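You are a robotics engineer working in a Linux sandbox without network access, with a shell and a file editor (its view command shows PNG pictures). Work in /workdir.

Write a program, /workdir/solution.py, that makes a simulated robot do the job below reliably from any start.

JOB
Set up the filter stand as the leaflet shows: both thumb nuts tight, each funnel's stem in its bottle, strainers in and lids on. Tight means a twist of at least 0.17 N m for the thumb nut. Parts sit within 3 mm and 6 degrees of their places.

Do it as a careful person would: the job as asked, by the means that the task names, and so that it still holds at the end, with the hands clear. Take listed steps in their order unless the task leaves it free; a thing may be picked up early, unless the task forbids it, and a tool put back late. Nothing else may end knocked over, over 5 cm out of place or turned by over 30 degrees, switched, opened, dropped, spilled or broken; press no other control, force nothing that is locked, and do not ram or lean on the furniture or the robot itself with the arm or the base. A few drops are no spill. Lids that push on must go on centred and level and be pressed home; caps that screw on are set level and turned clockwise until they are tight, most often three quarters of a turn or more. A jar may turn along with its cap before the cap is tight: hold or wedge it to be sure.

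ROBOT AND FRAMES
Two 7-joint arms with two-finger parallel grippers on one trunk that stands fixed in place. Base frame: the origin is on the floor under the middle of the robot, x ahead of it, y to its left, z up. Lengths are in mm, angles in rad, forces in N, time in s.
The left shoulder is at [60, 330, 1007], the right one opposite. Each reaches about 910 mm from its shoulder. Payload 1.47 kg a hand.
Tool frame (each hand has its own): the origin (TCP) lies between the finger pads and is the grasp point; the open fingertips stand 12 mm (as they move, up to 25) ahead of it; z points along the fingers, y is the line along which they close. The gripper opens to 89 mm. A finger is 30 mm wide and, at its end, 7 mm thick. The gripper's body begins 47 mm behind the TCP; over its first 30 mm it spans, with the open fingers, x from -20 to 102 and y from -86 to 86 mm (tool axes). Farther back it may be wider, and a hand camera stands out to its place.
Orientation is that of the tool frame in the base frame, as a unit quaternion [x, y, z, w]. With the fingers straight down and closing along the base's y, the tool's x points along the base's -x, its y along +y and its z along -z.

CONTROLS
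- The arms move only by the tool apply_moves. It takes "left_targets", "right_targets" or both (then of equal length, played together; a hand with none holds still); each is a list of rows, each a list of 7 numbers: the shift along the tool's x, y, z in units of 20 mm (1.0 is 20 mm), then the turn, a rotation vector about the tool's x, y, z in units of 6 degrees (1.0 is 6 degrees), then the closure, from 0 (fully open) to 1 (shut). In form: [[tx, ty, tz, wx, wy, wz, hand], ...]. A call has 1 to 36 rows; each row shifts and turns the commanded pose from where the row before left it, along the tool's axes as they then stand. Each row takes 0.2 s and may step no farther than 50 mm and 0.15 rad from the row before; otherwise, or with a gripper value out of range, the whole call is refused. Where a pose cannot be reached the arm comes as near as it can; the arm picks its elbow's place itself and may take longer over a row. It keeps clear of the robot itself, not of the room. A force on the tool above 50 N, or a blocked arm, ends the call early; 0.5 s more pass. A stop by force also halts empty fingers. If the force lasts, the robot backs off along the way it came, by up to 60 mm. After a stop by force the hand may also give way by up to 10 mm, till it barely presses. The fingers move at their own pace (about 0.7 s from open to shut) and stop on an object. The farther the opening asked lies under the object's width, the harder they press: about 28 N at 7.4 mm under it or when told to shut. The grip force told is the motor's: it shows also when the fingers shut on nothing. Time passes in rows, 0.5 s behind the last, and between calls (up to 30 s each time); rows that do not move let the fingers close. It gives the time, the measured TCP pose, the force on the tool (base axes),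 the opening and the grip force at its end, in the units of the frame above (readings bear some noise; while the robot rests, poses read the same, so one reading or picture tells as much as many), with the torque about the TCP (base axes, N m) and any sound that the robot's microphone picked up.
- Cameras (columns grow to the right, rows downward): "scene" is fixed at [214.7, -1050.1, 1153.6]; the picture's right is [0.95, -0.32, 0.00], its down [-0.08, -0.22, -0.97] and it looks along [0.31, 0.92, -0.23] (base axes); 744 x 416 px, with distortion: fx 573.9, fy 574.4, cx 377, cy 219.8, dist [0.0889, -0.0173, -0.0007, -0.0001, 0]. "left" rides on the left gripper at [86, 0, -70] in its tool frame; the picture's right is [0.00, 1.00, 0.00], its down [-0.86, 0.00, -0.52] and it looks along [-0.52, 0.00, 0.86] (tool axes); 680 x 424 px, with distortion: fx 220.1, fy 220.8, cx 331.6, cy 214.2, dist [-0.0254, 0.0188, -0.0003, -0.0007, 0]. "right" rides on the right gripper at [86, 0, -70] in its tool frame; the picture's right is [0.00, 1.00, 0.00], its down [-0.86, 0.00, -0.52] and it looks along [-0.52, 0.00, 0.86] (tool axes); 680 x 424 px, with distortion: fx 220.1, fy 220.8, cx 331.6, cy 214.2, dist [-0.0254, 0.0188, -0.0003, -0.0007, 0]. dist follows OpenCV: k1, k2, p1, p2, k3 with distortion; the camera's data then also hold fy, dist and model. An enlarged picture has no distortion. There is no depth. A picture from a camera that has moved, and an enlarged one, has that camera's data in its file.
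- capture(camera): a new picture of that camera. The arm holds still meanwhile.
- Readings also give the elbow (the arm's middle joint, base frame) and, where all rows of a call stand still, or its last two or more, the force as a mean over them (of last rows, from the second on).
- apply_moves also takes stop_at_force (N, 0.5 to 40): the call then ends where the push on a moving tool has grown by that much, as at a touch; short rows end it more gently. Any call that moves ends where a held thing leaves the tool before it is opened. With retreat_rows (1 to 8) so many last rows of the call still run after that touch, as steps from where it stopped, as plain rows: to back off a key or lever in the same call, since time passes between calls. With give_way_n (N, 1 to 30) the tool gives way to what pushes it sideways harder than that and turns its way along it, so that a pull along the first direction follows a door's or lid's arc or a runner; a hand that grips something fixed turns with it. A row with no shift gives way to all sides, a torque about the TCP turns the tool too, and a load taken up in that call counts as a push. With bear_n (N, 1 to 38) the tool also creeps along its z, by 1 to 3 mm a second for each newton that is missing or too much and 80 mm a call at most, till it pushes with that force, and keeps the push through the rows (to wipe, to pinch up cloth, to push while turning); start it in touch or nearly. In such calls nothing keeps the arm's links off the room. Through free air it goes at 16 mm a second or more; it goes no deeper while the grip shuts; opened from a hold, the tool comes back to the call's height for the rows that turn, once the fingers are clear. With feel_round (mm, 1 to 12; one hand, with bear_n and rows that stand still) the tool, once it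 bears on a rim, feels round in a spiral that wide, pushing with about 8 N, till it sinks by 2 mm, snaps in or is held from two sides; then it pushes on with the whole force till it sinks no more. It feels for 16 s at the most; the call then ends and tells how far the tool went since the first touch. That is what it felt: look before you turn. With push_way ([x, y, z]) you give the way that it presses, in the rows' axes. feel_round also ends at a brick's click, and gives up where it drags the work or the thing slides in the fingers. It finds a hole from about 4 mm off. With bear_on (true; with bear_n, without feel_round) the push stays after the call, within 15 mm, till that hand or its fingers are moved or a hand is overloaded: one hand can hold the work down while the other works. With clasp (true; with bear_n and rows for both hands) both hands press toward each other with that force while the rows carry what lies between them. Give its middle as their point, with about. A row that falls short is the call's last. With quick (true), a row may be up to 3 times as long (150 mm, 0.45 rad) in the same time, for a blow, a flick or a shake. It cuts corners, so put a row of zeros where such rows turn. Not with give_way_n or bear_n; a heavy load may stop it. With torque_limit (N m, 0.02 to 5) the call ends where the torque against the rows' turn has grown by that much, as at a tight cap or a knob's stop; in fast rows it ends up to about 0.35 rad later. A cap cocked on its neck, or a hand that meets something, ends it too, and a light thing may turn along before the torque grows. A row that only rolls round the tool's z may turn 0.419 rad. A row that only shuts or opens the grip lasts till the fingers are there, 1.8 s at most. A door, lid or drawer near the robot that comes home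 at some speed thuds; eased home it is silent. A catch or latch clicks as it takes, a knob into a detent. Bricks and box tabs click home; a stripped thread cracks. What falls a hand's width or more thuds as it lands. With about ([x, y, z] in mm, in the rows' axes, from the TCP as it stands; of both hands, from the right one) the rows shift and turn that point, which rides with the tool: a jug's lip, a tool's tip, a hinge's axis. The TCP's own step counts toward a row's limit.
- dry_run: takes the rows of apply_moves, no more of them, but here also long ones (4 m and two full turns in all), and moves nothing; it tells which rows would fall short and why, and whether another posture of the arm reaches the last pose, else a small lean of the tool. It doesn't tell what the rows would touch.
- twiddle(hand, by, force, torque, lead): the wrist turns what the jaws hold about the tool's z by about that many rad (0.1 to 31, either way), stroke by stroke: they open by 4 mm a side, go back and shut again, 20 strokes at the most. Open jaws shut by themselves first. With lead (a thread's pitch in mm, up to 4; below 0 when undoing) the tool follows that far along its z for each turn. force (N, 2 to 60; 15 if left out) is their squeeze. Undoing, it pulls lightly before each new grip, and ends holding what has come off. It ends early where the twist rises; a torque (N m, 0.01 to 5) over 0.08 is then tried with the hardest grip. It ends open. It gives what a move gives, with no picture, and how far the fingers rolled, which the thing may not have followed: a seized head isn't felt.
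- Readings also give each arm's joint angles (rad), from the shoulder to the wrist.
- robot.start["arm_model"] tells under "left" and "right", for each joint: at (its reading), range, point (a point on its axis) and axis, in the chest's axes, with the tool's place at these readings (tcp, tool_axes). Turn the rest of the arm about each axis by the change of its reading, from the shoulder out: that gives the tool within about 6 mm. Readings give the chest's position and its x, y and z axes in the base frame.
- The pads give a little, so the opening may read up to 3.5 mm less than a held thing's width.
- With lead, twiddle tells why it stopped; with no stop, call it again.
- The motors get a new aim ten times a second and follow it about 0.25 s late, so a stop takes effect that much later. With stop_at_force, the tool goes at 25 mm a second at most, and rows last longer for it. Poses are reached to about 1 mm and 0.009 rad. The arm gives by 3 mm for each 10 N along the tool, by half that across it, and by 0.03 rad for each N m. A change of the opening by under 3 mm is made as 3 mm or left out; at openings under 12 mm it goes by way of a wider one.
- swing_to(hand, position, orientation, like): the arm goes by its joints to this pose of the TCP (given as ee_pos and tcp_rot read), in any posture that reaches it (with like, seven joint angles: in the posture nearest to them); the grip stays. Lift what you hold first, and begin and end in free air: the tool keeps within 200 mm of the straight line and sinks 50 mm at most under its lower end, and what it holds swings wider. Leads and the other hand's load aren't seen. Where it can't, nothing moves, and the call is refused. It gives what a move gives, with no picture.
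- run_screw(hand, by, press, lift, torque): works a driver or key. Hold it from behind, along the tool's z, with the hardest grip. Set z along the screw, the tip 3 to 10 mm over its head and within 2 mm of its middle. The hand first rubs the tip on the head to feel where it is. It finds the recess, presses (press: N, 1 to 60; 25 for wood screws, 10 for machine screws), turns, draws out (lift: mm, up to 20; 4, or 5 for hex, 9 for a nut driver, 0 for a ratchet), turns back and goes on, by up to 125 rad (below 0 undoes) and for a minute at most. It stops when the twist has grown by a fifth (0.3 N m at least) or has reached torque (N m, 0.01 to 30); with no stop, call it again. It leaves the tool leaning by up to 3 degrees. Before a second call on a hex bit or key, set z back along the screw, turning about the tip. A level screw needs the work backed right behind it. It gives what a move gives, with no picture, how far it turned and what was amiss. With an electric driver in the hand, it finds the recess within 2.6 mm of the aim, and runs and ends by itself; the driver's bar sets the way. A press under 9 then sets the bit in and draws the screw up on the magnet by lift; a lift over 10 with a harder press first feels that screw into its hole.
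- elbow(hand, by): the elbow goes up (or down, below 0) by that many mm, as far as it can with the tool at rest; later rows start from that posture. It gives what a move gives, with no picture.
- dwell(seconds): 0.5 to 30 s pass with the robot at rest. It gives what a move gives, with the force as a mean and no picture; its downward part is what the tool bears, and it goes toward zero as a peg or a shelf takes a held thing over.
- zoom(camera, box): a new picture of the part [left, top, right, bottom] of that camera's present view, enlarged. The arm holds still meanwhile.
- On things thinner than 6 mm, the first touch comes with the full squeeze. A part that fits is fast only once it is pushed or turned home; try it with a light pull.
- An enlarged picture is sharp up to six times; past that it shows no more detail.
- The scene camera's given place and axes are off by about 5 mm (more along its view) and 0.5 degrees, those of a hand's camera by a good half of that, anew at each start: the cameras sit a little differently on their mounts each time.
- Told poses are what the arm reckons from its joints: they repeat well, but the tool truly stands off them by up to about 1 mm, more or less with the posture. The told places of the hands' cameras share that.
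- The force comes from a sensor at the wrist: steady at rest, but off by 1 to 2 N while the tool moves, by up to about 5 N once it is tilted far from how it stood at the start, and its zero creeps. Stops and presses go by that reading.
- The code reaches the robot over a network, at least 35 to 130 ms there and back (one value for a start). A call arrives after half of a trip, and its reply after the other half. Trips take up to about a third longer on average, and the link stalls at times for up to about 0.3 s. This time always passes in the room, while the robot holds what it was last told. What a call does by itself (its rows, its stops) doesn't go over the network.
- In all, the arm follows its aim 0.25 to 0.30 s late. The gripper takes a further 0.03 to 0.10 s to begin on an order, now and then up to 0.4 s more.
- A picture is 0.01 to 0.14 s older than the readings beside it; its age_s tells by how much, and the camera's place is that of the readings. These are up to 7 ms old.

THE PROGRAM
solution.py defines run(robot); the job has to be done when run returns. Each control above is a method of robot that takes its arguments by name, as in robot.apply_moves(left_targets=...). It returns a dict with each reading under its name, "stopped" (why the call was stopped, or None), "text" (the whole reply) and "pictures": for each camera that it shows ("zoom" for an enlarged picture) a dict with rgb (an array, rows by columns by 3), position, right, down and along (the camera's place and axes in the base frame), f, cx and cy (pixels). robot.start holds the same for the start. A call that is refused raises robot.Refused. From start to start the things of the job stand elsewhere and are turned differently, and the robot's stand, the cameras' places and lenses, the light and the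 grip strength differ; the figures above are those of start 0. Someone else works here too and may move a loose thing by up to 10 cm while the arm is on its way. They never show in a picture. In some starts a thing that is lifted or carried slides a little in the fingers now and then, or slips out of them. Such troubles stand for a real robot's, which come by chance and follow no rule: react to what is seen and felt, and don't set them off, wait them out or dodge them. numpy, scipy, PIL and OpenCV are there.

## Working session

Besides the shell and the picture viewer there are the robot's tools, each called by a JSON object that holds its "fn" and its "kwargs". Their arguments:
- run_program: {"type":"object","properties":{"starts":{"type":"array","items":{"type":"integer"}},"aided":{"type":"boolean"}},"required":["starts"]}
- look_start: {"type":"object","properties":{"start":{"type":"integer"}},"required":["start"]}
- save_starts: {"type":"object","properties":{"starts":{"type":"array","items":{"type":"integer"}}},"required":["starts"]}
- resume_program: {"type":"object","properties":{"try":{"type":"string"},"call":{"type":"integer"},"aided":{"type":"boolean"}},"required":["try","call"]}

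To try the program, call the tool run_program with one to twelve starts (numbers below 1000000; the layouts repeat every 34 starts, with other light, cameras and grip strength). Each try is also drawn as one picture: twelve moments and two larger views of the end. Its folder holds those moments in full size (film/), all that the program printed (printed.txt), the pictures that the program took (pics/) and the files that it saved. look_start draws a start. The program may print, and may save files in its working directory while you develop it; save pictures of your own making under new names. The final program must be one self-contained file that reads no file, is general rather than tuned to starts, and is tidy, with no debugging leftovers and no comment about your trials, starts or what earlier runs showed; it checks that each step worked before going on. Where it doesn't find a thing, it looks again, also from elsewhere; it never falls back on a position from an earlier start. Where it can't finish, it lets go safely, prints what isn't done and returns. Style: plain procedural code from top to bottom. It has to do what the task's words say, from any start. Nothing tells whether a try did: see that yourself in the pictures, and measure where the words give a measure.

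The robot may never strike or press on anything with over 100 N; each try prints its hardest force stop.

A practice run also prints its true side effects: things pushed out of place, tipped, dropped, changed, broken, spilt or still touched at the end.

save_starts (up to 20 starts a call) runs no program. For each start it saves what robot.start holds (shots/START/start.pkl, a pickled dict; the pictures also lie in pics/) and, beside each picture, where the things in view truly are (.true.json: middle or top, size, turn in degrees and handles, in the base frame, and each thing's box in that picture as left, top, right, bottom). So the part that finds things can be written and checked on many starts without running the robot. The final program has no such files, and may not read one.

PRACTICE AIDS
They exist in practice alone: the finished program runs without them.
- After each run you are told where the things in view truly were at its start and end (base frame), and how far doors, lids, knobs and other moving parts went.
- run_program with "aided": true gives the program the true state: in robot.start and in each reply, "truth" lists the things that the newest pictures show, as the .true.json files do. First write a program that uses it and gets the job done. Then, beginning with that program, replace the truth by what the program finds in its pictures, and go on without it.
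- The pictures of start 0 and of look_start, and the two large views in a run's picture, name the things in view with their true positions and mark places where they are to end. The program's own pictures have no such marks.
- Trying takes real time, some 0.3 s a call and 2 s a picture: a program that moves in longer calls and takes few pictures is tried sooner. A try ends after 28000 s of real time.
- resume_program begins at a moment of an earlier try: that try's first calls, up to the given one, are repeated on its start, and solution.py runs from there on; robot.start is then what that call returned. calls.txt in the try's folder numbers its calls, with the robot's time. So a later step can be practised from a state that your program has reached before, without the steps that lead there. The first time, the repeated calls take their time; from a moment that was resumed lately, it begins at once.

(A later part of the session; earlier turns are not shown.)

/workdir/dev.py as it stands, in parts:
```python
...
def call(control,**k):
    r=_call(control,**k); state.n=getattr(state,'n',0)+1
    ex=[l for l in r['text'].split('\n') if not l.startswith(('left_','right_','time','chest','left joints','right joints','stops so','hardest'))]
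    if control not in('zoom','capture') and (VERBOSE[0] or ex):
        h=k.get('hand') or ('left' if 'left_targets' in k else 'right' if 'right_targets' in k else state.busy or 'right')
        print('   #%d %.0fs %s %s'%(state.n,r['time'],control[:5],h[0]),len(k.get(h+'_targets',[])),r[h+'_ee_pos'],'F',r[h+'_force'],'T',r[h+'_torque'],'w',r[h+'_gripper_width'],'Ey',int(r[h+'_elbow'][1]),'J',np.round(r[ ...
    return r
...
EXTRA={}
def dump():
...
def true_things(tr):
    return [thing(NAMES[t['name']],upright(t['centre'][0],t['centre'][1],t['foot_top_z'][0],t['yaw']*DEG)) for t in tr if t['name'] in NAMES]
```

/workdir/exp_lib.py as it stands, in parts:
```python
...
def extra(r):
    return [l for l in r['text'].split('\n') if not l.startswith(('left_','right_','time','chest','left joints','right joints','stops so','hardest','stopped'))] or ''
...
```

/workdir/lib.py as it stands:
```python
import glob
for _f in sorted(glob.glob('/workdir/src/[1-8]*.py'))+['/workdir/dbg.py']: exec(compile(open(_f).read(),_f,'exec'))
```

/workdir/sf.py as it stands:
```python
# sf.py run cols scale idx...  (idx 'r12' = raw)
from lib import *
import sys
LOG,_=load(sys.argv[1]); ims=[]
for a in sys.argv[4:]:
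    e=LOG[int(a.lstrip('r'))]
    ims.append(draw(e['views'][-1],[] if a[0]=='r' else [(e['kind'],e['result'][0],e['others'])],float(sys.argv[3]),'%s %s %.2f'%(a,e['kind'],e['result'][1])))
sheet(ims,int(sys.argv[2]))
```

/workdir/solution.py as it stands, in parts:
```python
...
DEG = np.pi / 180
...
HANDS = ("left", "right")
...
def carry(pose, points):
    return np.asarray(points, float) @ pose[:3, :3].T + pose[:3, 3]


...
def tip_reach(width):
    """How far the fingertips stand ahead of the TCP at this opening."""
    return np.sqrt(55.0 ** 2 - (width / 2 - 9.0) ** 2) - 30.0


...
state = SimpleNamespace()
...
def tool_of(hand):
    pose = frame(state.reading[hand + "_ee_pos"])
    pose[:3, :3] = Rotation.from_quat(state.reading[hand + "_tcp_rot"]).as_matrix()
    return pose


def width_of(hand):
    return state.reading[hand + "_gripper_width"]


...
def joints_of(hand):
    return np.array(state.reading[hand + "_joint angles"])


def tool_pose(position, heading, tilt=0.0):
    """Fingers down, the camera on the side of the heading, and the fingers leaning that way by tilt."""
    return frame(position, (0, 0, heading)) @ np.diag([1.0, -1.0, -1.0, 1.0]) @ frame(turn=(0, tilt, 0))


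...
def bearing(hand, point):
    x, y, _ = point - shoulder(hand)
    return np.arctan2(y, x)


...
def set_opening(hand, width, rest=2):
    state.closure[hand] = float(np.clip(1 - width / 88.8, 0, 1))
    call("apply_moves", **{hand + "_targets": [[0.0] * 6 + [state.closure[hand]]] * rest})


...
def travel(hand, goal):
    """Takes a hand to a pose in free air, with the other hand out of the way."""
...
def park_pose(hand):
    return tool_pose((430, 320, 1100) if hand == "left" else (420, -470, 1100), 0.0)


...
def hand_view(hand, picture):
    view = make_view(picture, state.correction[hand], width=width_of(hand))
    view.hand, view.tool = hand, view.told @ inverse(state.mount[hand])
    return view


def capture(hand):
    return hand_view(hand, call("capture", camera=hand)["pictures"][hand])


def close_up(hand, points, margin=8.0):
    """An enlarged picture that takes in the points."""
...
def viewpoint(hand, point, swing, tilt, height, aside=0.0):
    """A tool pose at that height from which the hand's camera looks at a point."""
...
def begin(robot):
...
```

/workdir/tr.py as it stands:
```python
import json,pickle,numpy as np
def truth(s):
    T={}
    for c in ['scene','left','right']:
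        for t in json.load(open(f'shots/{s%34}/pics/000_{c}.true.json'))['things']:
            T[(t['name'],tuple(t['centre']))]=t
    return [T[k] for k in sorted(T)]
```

View /workdir/v/a.png

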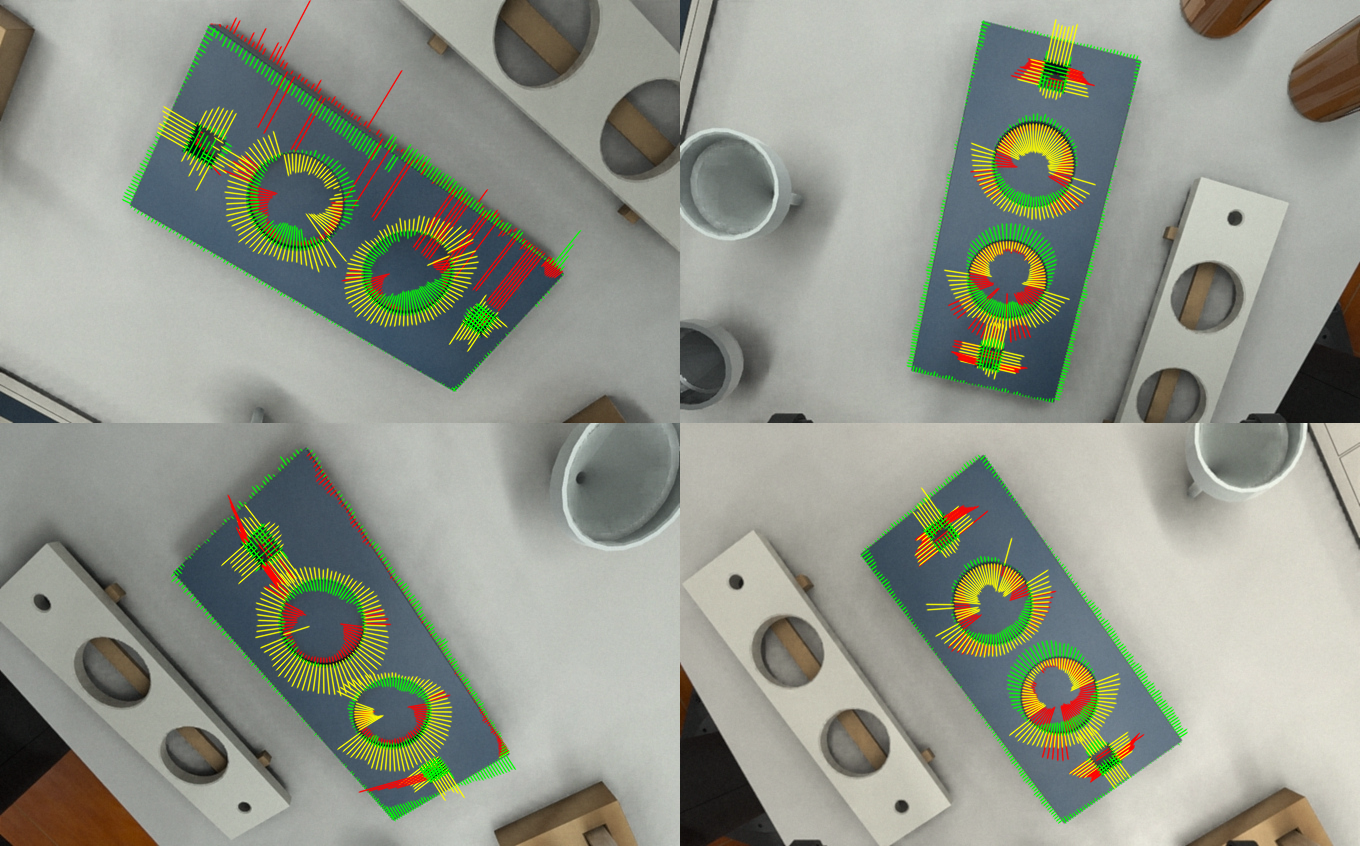

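```bash
cd /workdir && sed -n 111,264p runs/007_start5/printed.txt | grep -v "   #" | cut -c1-150; python3 sf.py 007 2 1.0 r23 r26 r36 r41
```

```text
===== post -1
grip right 98.0 101.66383261133441 0.0
  fit18 @84 post [ 679.67 -228.33  746.  ] r[  0.    0.  -81.7] d [ 1.7 -1.3  0. ] s 0.60 n 464
  fit19 @93 post [ 679.72 -230.04  746.  ] r[  0.    0.  -81.7] d [ 0.  -1.7 -0. ] s 0.56 n 456
  fit20 @98 post [553.32  54.79 770.96] r[  1.     1.11 -78.27] d [ 0.4  1.  -0.7] s 0.39 n 400
inhand change [-0.9   0.6  -0.74] r[ 0.    1.47 -0.  ]
  fit21 @98 base [571.14 -34.14 740.  ] r[  0.    0.  -78.3] d [ 1.2 -1.1  0. ] s 0.61 n 1412
depth miss [ 0.33 -0.12 -0.54]
  fit22 @108 post [554.16  50.56 744.91] r[  0.    0.  -78.3] d [ 0.9 -1.5 -1.1] s 0.60 n 416
===== post 1
grip right 7.9999999999999885 11.699844220719815 0.0
  fit23 @110 post [ 685.34 -286.63  746.  ] r[  0.     0.   -81.59] d [-1.7  0.4  0. ] s 0.62 n 462
  fit24 @114 post [ 683.56 -286.88  746.  ] r[  0.     0.   -80.52] d [-1.8 -0.3 -0. ] s 0.52 n 456
  fit25 @119 post [ 588.6  -119.81  771.81] r[  0.6   -0.09 -78.72] d [ 0.8 -0.5  0. ] s 0.58 n 398
inhand change [0.63 0.69 0.01] r[1.03 0.   0.  ]
  fit26 @119 base [569.2 -33.7 740. ] r[  0.     0.   -78.36] d [-1.9  0.4  0. ] s 0.47 n 1734
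depth miss [ 0.75  0.28 16.42]
  fit27 @129 post [ 586.55 -120.14  746.06] r[  0.     0.   -78.36] d [-0.4 -0.3  0.1] s 0.62 n 418
===== bridge -1
grip left -81.0 -78.35964215959764 0.0
  fit28 @133 bridge [434.77  -4.18 750.  ] r[  0.    0.  -81.3] d [-1.2  0.8  0. ] s 0.47 n 1440
  fit29 @143 bridge [434.75  -3.97 750.  ] r[  0.     0.   -81.28] d [-0.   0.2  0. ] s 0.36 n 1338
  fit30 @148 bridge [569.48 -34.52 925.41] r[ -0.13  -0.14 -78.78] d [-0.2 -1.4  1.3] s 0.52 n 1272
inhand change [ 1.31 -0.44  1.3 ] r[ 0.   -0.01 -0.  ]
  fit31 @149 post [551.28  55.41 746.  ] r[  0.    0.  -78.3] d [-2.   3.4  0. ] s 0.37 n 188
  fit32 @150 post [ 586.45 -120.81  746.  ] r[  0.     0.   -78.36] d [-0.5 -0.9  0. ] s 0.59 n 68
  fit33 @151 base [569.38 -34.54 740.  ] r[  0.     0.   -78.63] d [ 0.2 -0.8  0. ] s 0.41 n 640
depth miss [-0.5  -0.91  2.  ]
  fit34 @157 bridge [569.24 -34.96 893.68] r[  0.     0.   -78.63] d [-0.1 -0.4  1.7] s 0.48 n 1394
===== nut -1
grip right -67.0 11.372905399671758 0.0
  fit35 @160 nut [ 631.46 -231.36  766.  ] r[  0.   0. -82.] d [-0.5  1.6  0. ] s 0.62 n 166
  fit36 @167 nut [ 631.37 -231.12  766.  ] r[  0.   0. -82.] d [-0.1  0.2  0. ] s 0.55 n 164
  fit37 @172 nut [553.95  51.35 923.22] r[-0.03  0.05 -3.41] d [1.4 0.3 1.1] s 0.62 n 138
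inhand change [1.41 0.34 1.13] r[ 0.   -0.02  0.  ]
  fit38 @172 bridge [569.92 -36.29 892.  ] r[  0.     0.   -78.35] d [ 0.5 -1.7  0. ] s 0.50 n 1666
depth miss [ 1.12  0.17 13.13]
[ 1.52 -0.13 11.53]
  fit39 @185 nut [552.58  50.02 903.35] r[ 0.    0.   -3.35] d [ 0.4  0.1 -0.6] s 0.15 n 126
===== nut 1
grip right -67.0 101.65398392775134 0.0
  fit40 @187 nut [ 639.54 -290.76  766.  ] r[  0.   0. -82.] d [-0.5  2.2  0. ] s 0.61 n 166
  fit41 @196 nut [ 639.53 -290.71  766.  ] r[  0.   0. -82.] d [-0.   0.1  0. ] s 0.59 n 164
  fit42 @201 nut [ 588.69 -121.55  925.11] r[-0.04 -0.16 86.77] d [0.8 1.2 0.7] s 0.70 n 138
inhand change [ 1.22 -0.74  0.71] r[ 0.02 -0.07 -0.  ]
  fit43 @201 bridge [570.69 -35.85 892.  ] r[  0.     0.   -77.93] d [0.8 0.4 0. ] s 0.32 n 902
depth miss [-0.26  0.02  9.31]
[-0.46  0.92  6.61]
[ 0.84 -0.68  4.01]
[0.74 0.12 3.41]
  fit44 @218 nut [ 587.33 -119.27  905.85] r[ 0.    0.   87.07] d [-1.8  2.6  1.8] s 0.68 n 164
```

View /workdir/v/a.png

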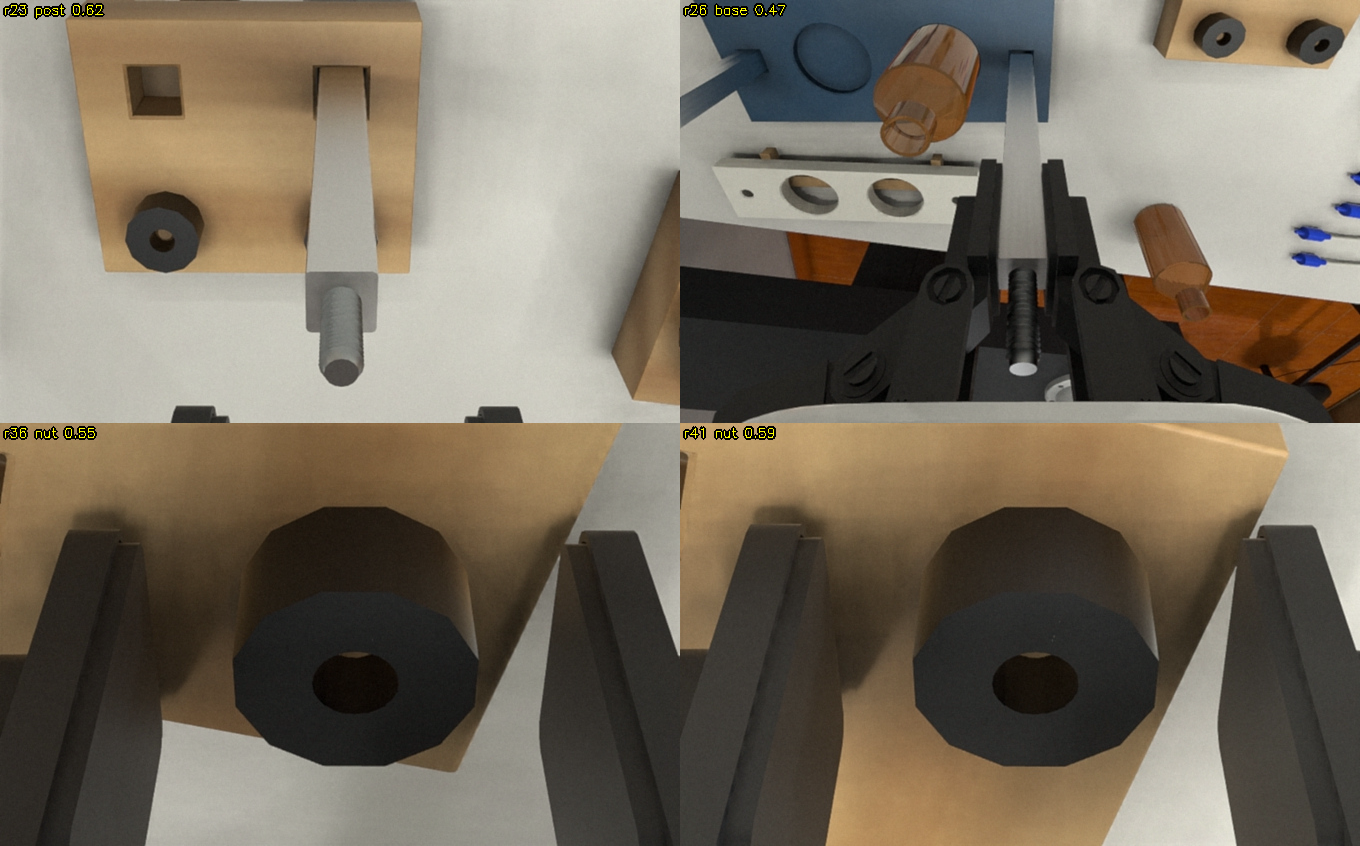

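```bash
cd /workdir && cat > build.sh <<'E'
#!/bin/bash
# build.sh            -> final ; build.sh dev [extra.py] -> with dev wrapper
cd /workdir
if [ -z "$1" ]; then cat src/[1-9]*.py > solution.py; else cat src/[1-9]*.py dev.py $2 > solution.py; fi
python3 -m py_compile solution.py && wc -l solution.py
E
chmod +x build.sh
cat > e3.py <<'E'
def run(robot):
  try:
    VERBOSE[0]=False
    begin(robot); tr=robot.start['truth']; EXTRA['truth']=dict(t=tr); base=[t for t in true_things(tr) if t.kind=='base'][0]; state.base=base
    EXTRA['survey']=[];EXTRA['fingers']=[];EXTRA['base']=[]; EXTRA['full']=[]
    EXTRA['start']=dict(s={k:v for k,v in robot.start.items() if k not in('pictures','truth')},mount=state.mount)
    for h in HANDS: state.busy=None; travel(h,park_pose(h))
    for h,spots in (('left',((450,330),(640,290),(480,110))),('right',((630,-10),(450,-190),(600,-320)))):
        for i,(x,y) in enumerate(spots):
            p=np.array([x,y,1060.]); travel(h,tool_pose(p,0.5*bearing(h,p),28*DEG))
            print(h,tool_of(h)[:3,3],joints_of(h),state.reading[h+'_elbow'])
            EXTRA['full'].append(capture(h))
            for box in ((170,10,510,222),(170,110,510,322)):
                EXTRA['survey'].append(hand_view(h,call('zoom',camera=h,box=list(box))['pictures']['zoom']))
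            if i==1:
                for w in (88.8,56,24):
                    set_opening(h,w,3); w=width_of(h); t=tip_reach(w)
                    for s in (-1,1):
                        v=close_up(h,carry(tool_of(h),[(x,s*(w/2+y),t-z) for x in(-15,15) for y in (0,7) for z in (0,20)]),4); v.read=tool_of(h); EXTRA['fingers'].append(v)
                set_opening(h,88.8,1)
        for swing,tilt,height in ((-90,0,965),(0,22,965),(90,0,965)):
            travel(h,viewpoint(h,carry(base.pose,(0,0,24)),swing*DEG,tilt*DEG,height))
            for s in (-1,1): EXTRA['base'].append(close_up(h,carry(base.pose,[(s*x,y,z) for x in(70,108) for y in(-48,48) for z in (0,24)]),10))
  finally: dump()
E
./build.sh dev e3.py; python3 - <<'E'
from tr import truth
import numpy as np
for s in range(34):
    T=truth(s)
    T=T if isinstance(T,list) else list(T.values())
    g=lambda n:[t for t in T if t['name']==n]
    print(s,'base',g('filter stand base')[0]['centre'][:2],g('filter stand base')[0]['yaw'],'br',g('funnel bridge')[0]['foot_top_z'],'f',[t['foot_top_z'][1] for t in g('plastic funnel')],'s',[t['foot_top_z'][1] for t in g('cone strainer')])
E
```

```text
843 solution.py
0 base [625.0, -41.0] -99.0 br [750.0, 762.0] f [822.0, 832.0] s [791.0, 829.0]
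1 base [679.0, -57.0] 168.0 br [740.0, 763.0] f [822.0, 822.0] s [791.0, 791.0]
2 base [580.0, 89.0] 150.0 br [740.0, 763.0] f [822.0, 822.0] s [791.0, 791.0]
3 base [636.0, 29.0] 67.0 br [749.0, 762.0] f [832.0, 832.0] s [829.0, 791.0]
4 base [621.0, -33.0] 85.0 br [740.0, 771.0] f [822.0, 832.0] s [791.0, 791.0]
5 base [570.0, -34.0] -79.0 br [750.0, 762.0] f [822.0, 822.0] s [791.0, 791.0]
6 base [577.0, 82.0] -79.0 br [740.0, 752.0] f [822.0, 822.0] s [829.0, 791.0]
7 base [707.0, 41.0] 128.0 br [750.0, 762.0] f [822.0, 822.0] s [791.0, 791.0]
8 base [657.0, -46.0] -85.0 br [750.0, 762.0] f [832.0, 832.0] s [791.0, 791.0]
9 base [597.0, -3.0] 111.0 br [745.0, 766.0] f [822.0, 822.0] s [791.0, 791.0]
10 base [617.0, 200.0] 176.0 br [740.0, 771.0] f [822.0, 822.0] s [829.0, 791.0]
11 base [574.0, -29.0] -76.0 br [750.0, 762.0] f [832.0, 822.0] s [791.0, 791.0]
12 base [714.0, -12.0] -107.0 br [740.0, 752.0] f [822.0, 832.0] s [791.0, 829.0]
13 base [698.0, -39.0] -102.0 br [750.0, 762.0] f [822.0, 822.0] s [829.0, 791.0]
14 base [569.0, 95.0] 93.0 br [750.0, 762.0] f [822.0, 832.0] s [829.0, 791.0]
15 base [614.0, -93.0] 85.0 br [750.0, 762.0] f [822.0, 822.0] s [791.0, 829.0]
16 base [686.0, -59.0] 80.0 br [745.0, 766.0] f [832.0, 822.0] s [791.0, 791.0]
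17 base [669.0, 3.0] 106.0 br [740.0, 771.0] f [822.0, 822.0] s [791.0, 829.0]
18 base [630.0, 87.0] -168.0 br [740.0, 770.0] f [832.0, 822.0] s [791.0, 791.0]
19 base [618.0, -95.0] 161.0 br [750.0, 762.0] f [822.0, 822.0] s [791.0, 791.0]
20 base [608.0, 107.0] -93.0 br [750.0, 762.0] f [822.0, 822.0] s [791.0, 829.0]
21 base [666.0, -60.0] -38.0 br [750.0, 762.0] f [822.0, 832.0] s [791.0, 791.0]
22 base [648.0, -103.0] 0.0 br [750.0, 762.0] f [822.0, 822.0] s [829.0, 791.0]
23 base [552.0, -13.0] -89.0 br [745.0, 765.0] f [832.0, 822.0] s [791.0, 791.0]
24 base [665.0, 46.0] 6.0 br [740.0, 771.0] f [822.0, 822.0] s [791.0, 791.0]
25 base [647.0, -42.0] -94.0 br [750.0, 762.0] f [832.0, 822.0] s [791.0, 791.0]
26 base [581.0, 2.0] -92.0 br [750.0, 762.0] f [822.0, 832.0] s [791.0, 791.0]
27 base [621.0, -96.0] 2.0 br [740.0, 752.0] f [822.0, 822.0] s [829.0, 791.0]
28 base [613.0, 147.0] -91.0 br [750.0, 762.0] f [822.0, 822.0] s [791.0, 791.0]
29 base [618.0, 83.0] -153.0 br [750.0, 762.0] f [822.0, 822.0] s [829.0, 791.0]
30 base [630.0, 8.0] -87.0 br [745.0, 765.0] f [822.0, 822.0] s [829.0, 791.0]
31 base [679.0, -25.0] -11.0 br [750.0, 762.0] f [832.0, 822.0] s [791.0, 791.0]
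32 base [731.0, -65.0] -79.0 br [750.0, 762.0] f [822.0, 822.0] s [791.0, 791.0]
33 base [567.0, 32.0] -134.0 br [750.0, 762.0] f [832.0, 832.0] s [791.0, 829.0]
```

{"fn": "run_program", "kwargs": {"starts": [0,1,3,10,12,16,32,33], "aided": true}}

```text
start 0: the program ran to its end; ended at 71 s after 71 calls; force stops 0; side effects: none; picture: runs/008_start0/film.png
truly, at the start (base frame, mm): filter stand base middle [625.0, -41.0, 752.0], turned -99.0 degrees; funnel bridge middle [488.0, -21.0, 756.0], turned 92.0 degrees; square post middle [763.0, -267.0, 831.0], turned -95.0 degrees; catch bottle middle [472.0, -190.0, 786.0], turned 127.0 degrees; plastic funnel middle [751.0, 33.0, 781.0], turned -13.0 degrees; cone strainer middle [590.0, 302.0, 765.0], turned -148.0 degrees; strainer lid middle [477.0, 322.0, 754.0], turned -69.0 degrees; square post middle [757.0, -327.0, 831.0], turned -95.0 degrees; catch bottle middle [596.0, -205.0, 786.0], turned -145.0 degrees; plastic funnel middle [775.0, 171.0, 791.0], turned -99.0 degrees; cone strainer middle [696.0, 184.0, 803.0], turned -99.0 degrees; strainer lid middle [461.0, 233.0, 754.0], turned 99.0 degrees; thumb nut middle [716.0, -263.0, 772.0], turned -95.0 degrees; thumb nut middle [710.0, -323.0, 772.0], turned -95.0 degrees; funnel rack middle [742.0, 217.0, 779.0], turned -99.0 degrees; tube connector middle [470.0, -513.0, 746.0], turned 180.0 degrees
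truly, at the end (base frame, mm): filter stand base middle [625.0, -41.0, 752.0], turned -99.0 degrees; funnel bridge middle [488.0, -21.0, 756.0], turned 92.0 degrees; square post middle [763.0, -267.0, 831.0], turned -95.0 degrees; catch bottle middle [472.0, -190.0, 786.0], turned 127.0 degrees; plastic funnel middle [751.0, 33.0, 781.0], turned -13.0 degrees; cone strainer middle [590.0, 302.0, 765.0], turned -148.0 degrees; strainer lid middle [477.0, 322.0, 754.0], turned -69.0 degrees; square post middle [757.0, -327.0, 831.0], turned -95.0 degrees; catch bottle middle [596.0, -205.0, 786.0], turned -145.0 degrees; plastic funnel middle [775.0, 171.0, 791.0], turned -99.0 degrees; cone strainer middle [696.0, 184.0, 803.0], turned -99.0 degrees; strainer lid middle [461.0, 233.0, 754.0], turned 99.0 degrees; thumb nut middle [716.0, -263.0, 772.0], turned -95.0 degrees; thumb nut middle [710.0, -323.0, 772.0], turned -95.0 degrees; bridge rest middle [492.0, -40.0, 745.0], turned -90.0 degrees; funnel rack middle [742.0, 217.0, 779.0], turned -99.0 degrees
left [ 449.2  329.8 1060.3] [-0.33 -0.71  0.28  2.54  0.29  0.82 -0.22] [-78.8, 267.0, 1262.1]
left [ 641.1  289.9 1060.2] [-1.54 -0.14  1.56  1.96  0.21  0.7  -0.1 ] [111.0, 288.1, 1297.1]
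left [ 479.6  110.1 1059.7] [ 0.08 -0.39  0.4   2.31  0.04  0.71  0.23] [-7.9, 315.0, 1296.0]
right [ 631.   -10.6 1059.4] [ 0.29  0.27  0.29  1.62 -0.31  0.81  0.46] [177.0, -279.0, 1276.2]
right [ 450.5 -190.6 1059.3] [ 0.23 -0.58  0.13  2.48 -0.02  0.76  0.19] [-55.9, -349.9, 1279.8]
right [ 599.5 -321.2 1059.4] [ 0.09 -0.14 -0.07  2.11 -0.02  0.68  0.03] [70.8, -333.1, 1303.9]

start 1: the program ran to its end; ended at 76 s after 72 calls; force stops 0; side effects: none; picture: runs/008_start1/film.png
truly, at the start (base frame, mm): filter stand base middle [679.0, -57.0, 752.0], turned 168.0 degrees; funnel bridge middle [497.0, -161.0, 751.0], turned -91.0 degrees; square post middle [702.0, -169.0, 831.0], turned -91.0 degrees; catch bottle middle [488.0, -319.0, 786.0], turned -25.0 degrees; plastic funnel middle [605.0, 73.0, 781.0], turned 176.0 degrees; cone strainer middle [635.0, 427.0, 765.0], turned -166.0 degrees; strainer lid middle [546.0, 393.0, 754.0], turned 101.0 degrees; square post middle [701.0, -229.0, 831.0], turned -91.0 degrees; catch bottle middle [781.0, -276.0, 786.0], turned -78.0 degrees; plastic funnel middle [472.0, 248.0, 781.0], turned -26.0 degrees; cone strainer middle [736.0, 91.0, 765.0], turned -172.0 degrees; strainer lid middle [465.0, 139.0, 754.0], turned -90.0 degrees; thumb nut middle [655.0, -168.0, 772.0], turned -91.0 degrees; thumb nut middle [654.0, -228.0, 772.0], turned -91.0 degrees; bridge rest middle [500.0, 0.0, 745.0], turned -90.0 degrees; funnel rack middle [660.0, 250.0, 779.0], turned -90.0 degrees
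truly, at the end (base frame, mm): filter stand base middle [679.0, -57.0, 752.0], turned 168.0 degrees; funnel bridge middle [497.0, -161.0, 751.0], turned -91.0 degrees; square post middle [702.0, -169.0, 831.0], turned -91.0 degrees; catch bottle middle [488.0, -319.0, 786.0], turned -25.0 degrees; plastic funnel middle [605.0, 73.0, 781.0], turned 176.0 degrees; cone strainer middle [635.0, 427.0, 765.0], turned -166.0 degrees; strainer lid middle [546.0, 393.0, 754.0], turned 101.0 degrees; square post middle [701.0, -229.0, 831.0], turned -91.0 degrees; catch bottle middle [781.0, -276.0, 786.0], turned -78.0 degrees; plastic funnel middle [472.0, 248.0, 781.0], turned -26.0 degrees; cone strainer middle [736.0, 91.0, 765.0], turned -172.0 degrees; strainer lid middle [465.0, 139.0, 754.0], turned -90.0 degrees; thumb nut middle [655.0, -168.0, 772.0], turned -91.0 degrees; thumb nut middle [654.0, -228.0, 772.0], turned -91.0 degrees; post block middle [680.0, -198.0, 756.0], turned -91.0 degrees; bridge rest middle [500.0, 0.0, 745.0], turned -90.0 degrees
left [ 450.4  329.6 1060.1] [-0.33 -0.71  0.28  2.54  0.29  0.81 -0.23] [-79.0, 267.0, 1262.0]
left [ 639.4  289.4 1059.9] [-1.53 -0.14  1.55  1.95  0.2   0.72 -0.09] [111.1, 286.8, 1296.8]
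left [ 479.   109.9 1059.1] [ 0.07 -0.39  0.41  2.32  0.05  0.71  0.22] [-9.0, 314.0, 1296.1]
right [ 628.3   -8.2 1062.2] [ 0.55  0.26  0.    1.62 -0.19  0.81  0.39] [167.0, -264.1, 1277.1]
right [ 449.9 -189.8 1057. ] [ 0.46 -0.58 -0.07  2.49 -0.2   0.75  0.34] [-44.0, -384.9, 1280.0]
right [ 599.7 -320.8 1060.5] [ 0.37 -0.15 -0.34  2.11 -0.09  0.69  0.07] [71.9, -343.9, 1304.1]

start 3: the program ran to its end; ended at 73 s after 72 calls; force stops 0; side effects: none; picture: runs/008_start3/film.png
truly, at the start (base frame, mm): filter stand base middle [636.0, 29.0, 752.0], turned 67.0 degrees; funnel bridge middle [435.0, 124.0, 756.0], turned 89.0 degrees; square post middle [537.0, -173.0, 831.0], turned -89.0 degrees; catch bottle middle [464.0, -104.0, 786.0], turned -79.0 degrees; plastic funnel middle [632.0, 337.0, 791.0], turned -89.0 degrees; cone strainer middle [598.0, 471.0, 765.0], turned 65.0 degrees; strainer lid middle [453.0, 340.0, 754.0], turned 9.0 degrees; square post middle [537.0, -233.0, 831.0], turned -89.0 degrees; catch bottle middle [570.0, -313.0, 786.0], turned 113.0 degrees; plastic funnel middle [633.0, 258.0, 791.0], turned -89.0 degrees; cone strainer middle [554.0, 256.0, 803.0], turned -89.0 degrees; strainer lid middle [742.0, 315.0, 754.0], turned -69.0 degrees; thumb nut middle [490.0, -173.0, 772.0], turned -89.0 degrees; thumb nut middle [490.0, -233.0, 772.0], turned -89.0 degrees; post block middle [515.0, -203.0, 756.0], turned -89.0 degrees; funnel rack middle [593.0, 297.0, 779.0], turned -89.0 degrees
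truly, at the end (base frame, mm): filter stand base middle [636.0, 29.0, 752.0], turned 67.0 degrees; funnel bridge middle [435.0, 124.0, 756.0], turned 89.0 degrees; square post middle [537.0, -173.0, 831.0], turned -89.0 degrees; catch bottle middle [464.0, -104.0, 786.0], turned -79.0 degrees; plastic funnel middle [632.0, 337.0, 791.0], turned -89.0 degrees; cone strainer middle [598.0, 471.0, 765.0], turned 65.0 degrees; strainer lid middle [453.0, 340.0, 754.0], turned 9.0 degrees; square post middle [537.0, -233.0, 831.0], turned -89.0 degrees; catch bottle middle [570.0, -313.0, 786.0], turned 113.0 degrees; plastic funnel middle [633.0, 258.0, 791.0], turned -89.0 degrees; cone strainer middle [554.0, 256.0, 803.0], turned -89.0 degrees; strainer lid middle [742.0, 315.0, 754.0], turned -69.0 degrees; thumb nut middle [490.0, -173.0, 772.0], turned -89.0 degrees; thumb nut middle [490.0, -233.0, 772.0], turned -89.0 degrees; bridge rest middle [453.0, 56.0, 745.0], turned -90.0 degrees; filter stand leaflet middle [898.0, -6.0, 873.0], turned -89.0 degrees
left [ 450.3  329.9 1060.3] [-0.33 -0.71  0.27  2.54  0.29  0.81 -0.23] [-78.9, 266.9, 1262.0]
left [ 640.1  290.4 1060.2] [-1.51 -0.14  1.53  1.96  0.19  0.7  -0.09] [109.9, 288.9, 1297.9]
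left [ 479.7  109.9 1059.5] [ 0.09 -0.39  0.4   2.31  0.05  0.71  0.22] [-8.1, 316.0, 1296.0]
right [ 628.8   -9.4 1059.6] [ 0.55  0.25 -0.    1.64 -0.19  0.79  0.39] [165.9, -264.9, 1278.0]
right [ 449.3 -189.2 1059.7] [ 0.47 -0.58 -0.07  2.48 -0.21  0.77  0.35] [-43.0, -386.0, 1281.0]
right [ 600.5 -320.2 1060.6] [ 0.38 -0.14 -0.34  2.1  -0.09  0.69  0.08] [73.1, -344.0, 1304.0]

start 10: the program ran to its end; ended at 77 s after 74 calls; force stops 0; side effects: none; picture: runs/008_start10/film.png
truly, at the start (base frame, mm): filter stand base middle [617.0, 200.0, 752.0], turned 176.0 degrees; funnel bridge middle [422.0, 21.0, 755.0], turned -83.0 degrees; square post middle [665.0, -75.0, 831.0], turned -52.0 degrees; catch bottle middle [703.0, 73.0, 786.0], turned -146.0 degrees; plastic funnel middle [783.0, 375.0, 781.0], turned 132.0 degrees; cone strainer middle [572.0, 534.0, 765.0], turned 134.0 degrees; strainer lid middle [457.0, 367.0, 754.0], turned 73.0 degrees; square post middle [702.0, -122.0, 831.0], turned -52.0 degrees; catch bottle middle [499.0, -169.0, 786.0], turned 8.0 degrees; plastic funnel middle [556.0, 64.0, 781.0], turned -27.0 degrees; cone strainer middle [567.0, 324.0, 803.0], turned -87.0 degrees; strainer lid middle [425.0, 278.0, 754.0], turned -98.0 degrees; thumb nut middle [628.0, -104.0, 772.0], turned -52.0 degrees; thumb nut middle [665.0, -151.0, 772.0], turned -52.0 degrees; funnel rack middle [605.0, 366.0, 779.0], turned -87.0 degrees; bridge rest middle [450.0, 100.0, 745.0], turned -90.0 degrees
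truly, at the end (base frame, mm): filter stand base middle [617.0, 200.0, 752.0], turned 176.0 degrees; funnel bridge middle [422.0, 21.0, 755.0], turned -83.0 degrees; square post middle [665.0, -75.0, 831.0], turned -52.0 degrees; catch bottle middle [703.0, 73.0, 786.0], turned -146.0 degrees; plastic funnel middle [783.0, 375.0, 781.0], turned 132.0 degrees; cone strainer middle [572.0, 534.0, 765.0], turned 134.0 degrees; strainer lid middle [457.0, 367.0, 754.0], turned 73.0 degrees; square post middle [702.0, -122.0, 831.0], turned -52.0 degrees; catch bottle middle [499.0, -169.0, 786.0], turned 8.0 degrees; plastic funnel middle [556.0, 64.0, 781.0], turned -27.0 degrees; cone strainer middle [567.0, 324.0, 803.0], turned -87.0 degrees; strainer lid middle [425.0, 278.0, 754.0], turned -98.0 degrees; thumb nut middle [628.0, -104.0, 772.0], turned -52.0 degrees; thumb nut middle [665.0, -151.0, 772.0], turned -52.0 degrees; bridge rest middle [450.0, 100.0, 745.0], turned -90.0 degrees; funnel rack middle [605.0, 366.0, 779.0], turned -87.0 degrees
left [ 449.3  329.7 1060. ] [-0.33 -0.71  0.27  2.54  0.29  0.82 -0.23] [-80.0, 268.0, 1262.0]
left [ 641.1  290.3 1059.2] [-1.55 -0.14  1.57  1.95  0.21  0.71 -0.11] [112.0, 287.8, 1297.2]
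left [ 479.7  110.4 1059.5] [ 0.09 -0.39  0.4   2.31  0.04  0.72  0.23] [-8.2, 316.0, 1297.1]
right [ 629.5   -9.1 1060.7] [ 0.24  0.27  0.35  1.62 -0.32  0.81  0.47] [178.0, -281.9, 1276.0]
right [ 450.2 -192.5 1059.9] [ 0.36 -0.58  0.01  2.48 -0.13  0.77  0.27] [-47.9, -371.1, 1281.1]
right [ 600.3 -320.3 1060.2] [ 0.25 -0.14 -0.22  2.11 -0.06  0.68  0.05] [71.8, -339.0, 1304.0]

start 12: the program crashed; ended at 4 s after 1 calls; force stops 0; side effects: none; picture: runs/008_start12/film.png
truly, at the start (base frame, mm): filter stand base middle [714.0, -12.0, 752.0], turned -107.0 degrees; funnel bridge middle [508.0, -176.0, 746.0], turned -150.0 degrees; square post middle [736.0, -219.0, 831.0], turned -93.0 degrees; catch bottle middle [555.0, -406.0, 786.0], turned 131.0 degrees; plastic funnel middle [655.0, 386.0, 781.0], turned 35.0 degrees; cone strainer middle [611.0, 239.0, 803.0], turned -90.0 degrees; strainer lid middle [520.0, 269.0, 754.0], turned 166.0 degrees; square post middle [733.0, -279.0, 831.0], turned -93.0 degrees; catch bottle middle [683.0, -364.0, 786.0], turned 89.0 degrees; plastic funnel middle [691.0, 160.0, 791.0], turned -90.0 degrees; cone strainer middle [531.0, 374.0, 765.0], turned -179.0 degrees; strainer lid middle [468.0, 107.0, 754.0], turned -25.0 degrees; thumb nut middle [690.0, -217.0, 772.0], turned -93.0 degrees; thumb nut middle [686.0, -277.0, 772.0], turned -93.0 degrees; post block middle [713.0, -248.0, 756.0], turned -93.0 degrees; citrus feed bottle middle [675.0, -505.0, 795.0], turned -90.0 degrees
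truly, at the end (base frame, mm): filter stand base middle [714.0, -12.0, 752.0], turned -107.0 degrees; funnel bridge middle [508.0, -176.0, 746.0], turned -150.0 degrees; square post middle [736.0, -219.0, 831.0], turned -93.0 degrees; catch bottle middle [555.0, -406.0, 786.0], turned 131.0 degrees; plastic funnel middle [655.0, 386.0, 781.0], turned 35.0 degrees; cone strainer middle [611.0, 239.0, 803.0], turned -90.0 degrees; strainer lid middle [520.0, 269.0, 754.0], turned 166.0 degrees; square post middle [733.0, -279.0, 831.0], turned -93.0 degrees; catch bottle middle [683.0, -364.0, 786.0], turned 89.0 degrees; plastic funnel middle [691.0, 160.0, 791.0], turned -90.0 degrees; cone strainer middle [531.0, 374.0, 765.0], turned -179.0 degrees; strainer lid middle [468.0, 107.0, 754.0], turned -25.0 degrees; thumb nut middle [690.0, -217.0, 772.0], turned -93.0 degrees; thumb nut middle [686.0, -277.0, 772.0], turned -93.0 degrees; post block middle [713.0, -248.0, 756.0], turned -93.0 degrees; citrus feed bottle middle [675.0, -505.0, 795.0], turned -90.0 degrees
   #1 4s apply l 24 [433.3, 226.6, 1077.3] F [0.2, 0.2, -0.1] T [0.0, 0.02, 0.0] w 88.8 Ey 368 J [ 2.04 -0.09  1.42 -1.37] ['the left forearm leant on something, up to 43 N', 'stopped in row 12 (left hand): the arm was blocked; the commanded pose is now the measured one']
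Traceback (most recent call last):
  File "solution.py", line 826, in run
    for h in HANDS: state.busy=None; travel(h,park_pose(h))
                                     ~~~~~~^^^^^^^^^^^^^^^^
  File "solution.py", line 626, in travel
    raise Trouble(f"the {hand} hand met something: {state.reading['stopped']}")
<run_path>.Trouble: the left hand met something: stopped in row 12 (left hand): the arm was blocked; the commanded pose is now the measured one

start 16: the program crashed; ended at 46 s after 39 calls; force stops 0; side effects: none; picture: runs/008_start16/film.png
truly, at the start (base frame, mm): filter stand base middle [686.0, -59.0, 752.0], turned 80.0 degrees; funnel bridge middle [425.0, -13.0, 756.0], turned -91.0 degrees; square post middle [727.0, -220.0, 831.0], turned -87.0 degrees; catch bottle middle [556.0, -172.0, 786.0], turned -107.0 degrees; plastic funnel middle [777.0, 319.0, 781.0], turned -9.0 degrees; cone strainer middle [481.0, 237.0, 765.0], turned -125.0 degrees; strainer lid middle [539.0, 341.0, 754.0], turned -1.0 degrees; square post middle [730.0, -280.0, 831.0], turned -87.0 degrees; catch bottle middle [584.0, -307.0, 786.0], turned -43.0 degrees; plastic funnel middle [650.0, 160.0, 791.0], turned -90.0 degrees; cone strainer middle [732.0, 168.0, 765.0], turned -175.0 degrees; strainer lid middle [385.0, 245.0, 754.0], turned 21.0 degrees; thumb nut middle [680.0, -222.0, 772.0], turned -87.0 degrees; thumb nut middle [683.0, -282.0, 772.0], turned -87.0 degrees; funnel rack middle [610.0, 200.0, 779.0], turned -90.0 degrees; bridge rest middle [415.0, -74.0, 745.0], turned -84.0 degrees
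truly, at the end (base frame, mm): filter stand base middle [686.0, -59.0, 752.0], turned 80.0 degrees; funnel bridge middle [425.0, -13.0, 756.0], turned -91.0 degrees; square post middle [727.0, -220.0, 831.0], turned -87.0 degrees; catch bottle middle [556.0, -172.0, 786.0], turned -107.0 degrees; plastic funnel middle [777.0, 319.0, 781.0], turned -9.0 degrees; cone strainer middle [481.0, 237.0, 765.0], turned -125.0 degrees; strainer lid middle [539.0, 341.0, 754.0], turned -1.0 degrees; square post middle [730.0, -280.0, 831.0], turned -87.0 degrees; catch bottle middle [584.0, -307.0, 786.0], turned -43.0 degrees; plastic funnel middle [650.0, 160.0, 791.0], turned -90.0 degrees; cone strainer middle [732.0, 168.0, 765.0], turned -175.0 degrees; strainer lid middle [385.0, 245.0, 754.0], turned 21.0 degrees; thumb nut middle [680.0, -222.0, 772.0], turned -87.0 degrees; thumb nut middle [683.0, -282.0, 772.0], turned -87.0 degrees; tube connector middle [457.0, -491.0, 746.0], turned 180.0 degrees; tube connector middle [420.0, -513.0, 746.0], turned 180.0 degrees
left [ 449.3  330.5 1060. ] [-0.33 -0.71  0.27  2.54  0.29  0.82 -0.23] [-78.8, 267.0, 1262.9]
left [ 640.2  290.4 1060.4] [-1.49 -0.13  1.52  1.96  0.18  0.69 -0.08] [110.0, 289.7, 1298.1]
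left [ 480.6  110.8 1060. ] [ 0.08 -0.39  0.4   2.31  0.05  0.72  0.22] [-7.0, 315.0, 1297.0]
   #39 46s apply l 15 [432.0, 314.7, 1095.9] F [0.3, 0.6, -0.3] T [-0.09, 0.04, -0.01] w 88.8 Ey 360 J [ 2.03 -0.08  1.47  0.13] ['the left forearm leant on something, up to 33 N', 'stopped in row 15 (left hand): the arm was blocked (forearm on something outside); the commanded pose is now the measured one']
Traceback (most recent call last):
  File "solution.py", line 829, in run
    p=np.array([x,y,1060.]); travel(h,tool_pose(p,0.5*bearing(h,p),28*DEG))
                             ~~~~~~^^^^^^^^^^^^^^^^^^^^^^^^^^^^^^^^^^^^^^^^
  File "solution.py", line 623, in travel
    travel(other, park_pose(other))
    ~~~~~~^^^^^^^^^^^^^^^^^^^^^^^^^
  File "solution.py", line 626, in travel
    raise Trouble(f"the {hand} hand met something: {state.reading['stopped']}")
<run_path>.Trouble: the left hand met something: stopped in row 15 (left hand): the arm was blocked (forearm on something outside); the commanded pose is now the measured one

start 32: the program crashed; ended at 46 s after 39 calls; force stops 0; side effects: none; picture: runs/008_start32/film.png
truly, at the start (base frame, mm): filter stand base middle [731.0, -65.0, 752.0], turned -79.0 degrees; funnel bridge middle [474.0, -14.0, 756.0], turned -94.0 degrees; square post middle [657.0, -231.0, 831.0], turned -90.0 degrees; catch bottle middle [470.0, -306.0, 786.0], turned -96.0 degrees; plastic funnel middle [709.0, 366.0, 781.0], turned -72.0 degrees; cone strainer middle [489.0, 251.0, 765.0], turned -125.0 degrees; strainer lid middle [612.0, -67.0, 754.0], turned -168.0 degrees; square post middle [658.0, -291.0, 831.0], turned -90.0 degrees; catch bottle middle [565.0, -148.0, 786.0], turned -150.0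 degrees; plastic funnel middle [801.0, 253.0, 781.0], turned 180.0 degrees; cone strainer middle [597.0, 59.0, 765.0], turned -23.0 degrees; strainer lid middle [471.0, 161.0, 754.0], turned -9.0 degrees; thumb nut middle [610.0, -231.0, 772.0], turned -90.0 degrees; thumb nut middle [611.0, -291.0, 772.0], turned -90.0 degrees; bridge rest middle [474.0, -14.0, 745.0], turned -94.0 degrees; post block middle [636.0, -261.0, 756.0], turned -90.0 degrees
truly, at the end (base frame, mm): filter stand base middle [731.0, -65.0, 752.0], turned -79.0 degrees; funnel bridge middle [474.0, -14.0, 756.0], turned -94.0 degrees; square post middle [657.0, -231.0, 831.0], turned -90.0 degrees; catch bottle middle [470.0, -306.0, 786.0], turned -96.0 degrees; plastic funnel middle [709.0, 366.0, 781.0], turned -72.0 degrees; cone strainer middle [489.0, 251.0, 765.0], turned -125.0 degrees; strainer lid middle [612.0, -67.0, 754.0], turned -168.0 degrees; square post middle [658.0, -291.0, 831.0], turned -90.0 degrees; catch bottle middle [565.0, -148.0, 786.0], turned -150.0 degrees; plastic funnel middle [801.0, 253.0, 781.0], turned 180.0 degrees; cone strainer middle [597.0, 59.0, 765.0], turned -23.0 degrees; strainer lid middle [471.0, 161.0, 754.0], turned -9.0 degrees; thumb nut middle [610.0, -231.0, 772.0], turned -90.0 degrees; thumb nut middle [611.0, -291.0, 772.0], turned -90.0 degrees; tube connector middle [470.0, -513.0, 746.0], turned 180.0 degrees; tube connector middle [507.0, -491.0, 746.0], turned 180.0 degrees
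left [ 450.   330.1 1059.8] [-0.34 -0.7   0.28  2.53  0.29  0.82 -0.23] [-78.1, 266.1, 1263.0]
left [ 639.9  291.3 1060.2] [-1.52 -0.14  1.54  1.96  0.2   0.71 -0.1 ] [111.2, 288.1, 1296.9]
left [ 480.   110.3 1059.3] [ 0.09 -0.39  0.39  2.31  0.05  0.71  0.22] [-8.1, 315.8, 1296.1]
   #39 46s apply l 15 [438.8, 305.6, 1093.9] F [-0.2, 0.1, 0.0] T [-0.01, -0.03, 0.0] w 88.8 Ey 372 J [ 2.01 -0.13  1.47  0.22] ['the left forearm leant on something, up to 29 N', 'stopped in row 15 (left hand): the arm was blocked (forearm on something outside); the commanded pose is now the measured one']
Traceback (most recent call last):
  File "solution.py", line 829, in run
    p=np.array([x,y,1060.]); travel(h,tool_pose(p,0.5*bearing(h,p),28*DEG))
                             ~~~~~~^^^^^^^^^^^^^^^^^^^^^^^^^^^^^^^^^^^^^^^^
  File "solution.py", line 623, in travel
    travel(other, park_pose(other))
    ~~~~~~^^^^^^^^^^^^^^^^^^^^^^^^^
  File "solution.py", line 626, in travel
    raise Trouble(f"the {hand} hand met something: {state.reading['stopped']}")
<run_path>.Trouble: the left hand met something: stopped in row 15 (left hand): the arm was blocked (forearm on something outside); the commanded pose is now the measured one

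start 33: the program ran to its end; ended at 76 s after 72 calls; force stops 0; side effects: none; picture: runs/008_start33/film.png
truly, at the start (base frame, mm): filter stand base middle [567.0, 32.0, 752.0], turned -134.0 degrees; funnel bridge middle [365.0, 29.0, 756.0], turned 96.0 degrees; square post middle [656.0, -160.0, 831.0], turned -76.0 degrees; catch bottle middle [388.0, -171.0, 786.0], turned -115.0 degrees; plastic funnel middle [631.0, 294.0, 791.0], turned -86.0 degrees; cone strainer middle [454.0, 299.0, 765.0], turned -11.0 degrees; strainer lid middle [334.0, 323.0, 754.0], turned 90.0 degrees; square post middle [670.0, -218.0, 831.0], turned -76.0 degrees; catch bottle middle [549.0, -307.0, 786.0], turned 153.0 degrees; plastic funnel middle [637.0, 214.0, 791.0], turned -86.0 degrees; cone strainer middle [557.0, 208.0, 803.0], turned -86.0 degrees; strainer lid middle [424.0, 215.0, 754.0], turned -154.0 degrees; thumb nut middle [610.0, -171.0, 772.0], turned -76.0 degrees; thumb nut middle [625.0, -229.0, 772.0], turned -76.0 degrees; funnel rack middle [594.0, 251.0, 779.0], turned -86.0 degrees; bridge rest middle [372.0, -6.0, 745.0], turned -89.0 degrees
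truly, at the end (base frame, mm): filter stand base middle [567.0, 32.0, 752.0], turned -134.0 degrees; funnel bridge middle [365.0, 29.0, 756.0], turned 96.0 degrees; square post middle [656.0, -160.0, 831.0], turned -76.0 degrees; catch bottle middle [388.0, -171.0, 786.0], turned -115.0 degrees; plastic funnel middle [631.0, 294.0, 791.0], turned -86.0 degrees; cone strainer middle [454.0, 299.0, 765.0], turned -11.0 degrees; strainer lid middle [334.0, 323.0, 754.0], turned 90.0 degrees; square post middle [670.0, -218.0, 831.0], turned -76.0 degrees; catch bottle middle [549.0, -307.0, 786.0], turned 153.0 degrees; plastic funnel middle [637.0, 214.0, 791.0], turned -86.0 degrees; cone strainer middle [557.0, 208.0, 803.0], turned -86.0 degrees; strainer lid middle [424.0, 215.0, 754.0], turned -154.0 degrees; thumb nut middle [610.0, -171.0, 772.0], turned -76.0 degrees; thumb nut middle [625.0, -229.0, 772.0], turned -76.0 degrees; funnel rack middle [594.0, 251.0, 779.0], turned -86.0 degrees; filter stand leaflet middle [817.0, 7.0, 873.0], turned -89.0 degrees
left [ 449.7  330.6 1059.9] [-0.33 -0.7   0.27  2.54  0.29  0.82 -0.22] [-78.9, 268.0, 1263.0]
left [ 640.8  290.1 1060.4] [-1.53 -0.14  1.55  1.95  0.2   0.71 -0.1 ] [111.1, 287.9, 1297.0]
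left [ 480.5  109.9 1060. ] [ 0.08 -0.38  0.4   2.31  0.05  0.72  0.22] [-5.9, 314.6, 1296.8]
right [ 629.4   -8.9 1060.2] [ 0.55  0.26  0.    1.62 -0.19  0.8   0.39] [167.1, -264.8, 1277.1]
right [ 448.8 -189.7 1060.6] [ 0.46 -0.58 -0.06  2.48 -0.2   0.78  0.34] [-43.9, -384.9, 1280.9]
right [ 600.4 -321.3 1059.8] [ 0.4  -0.15 -0.36  2.11 -0.1   0.68  0.08] [72.1, -345.2, 1303.9]
```

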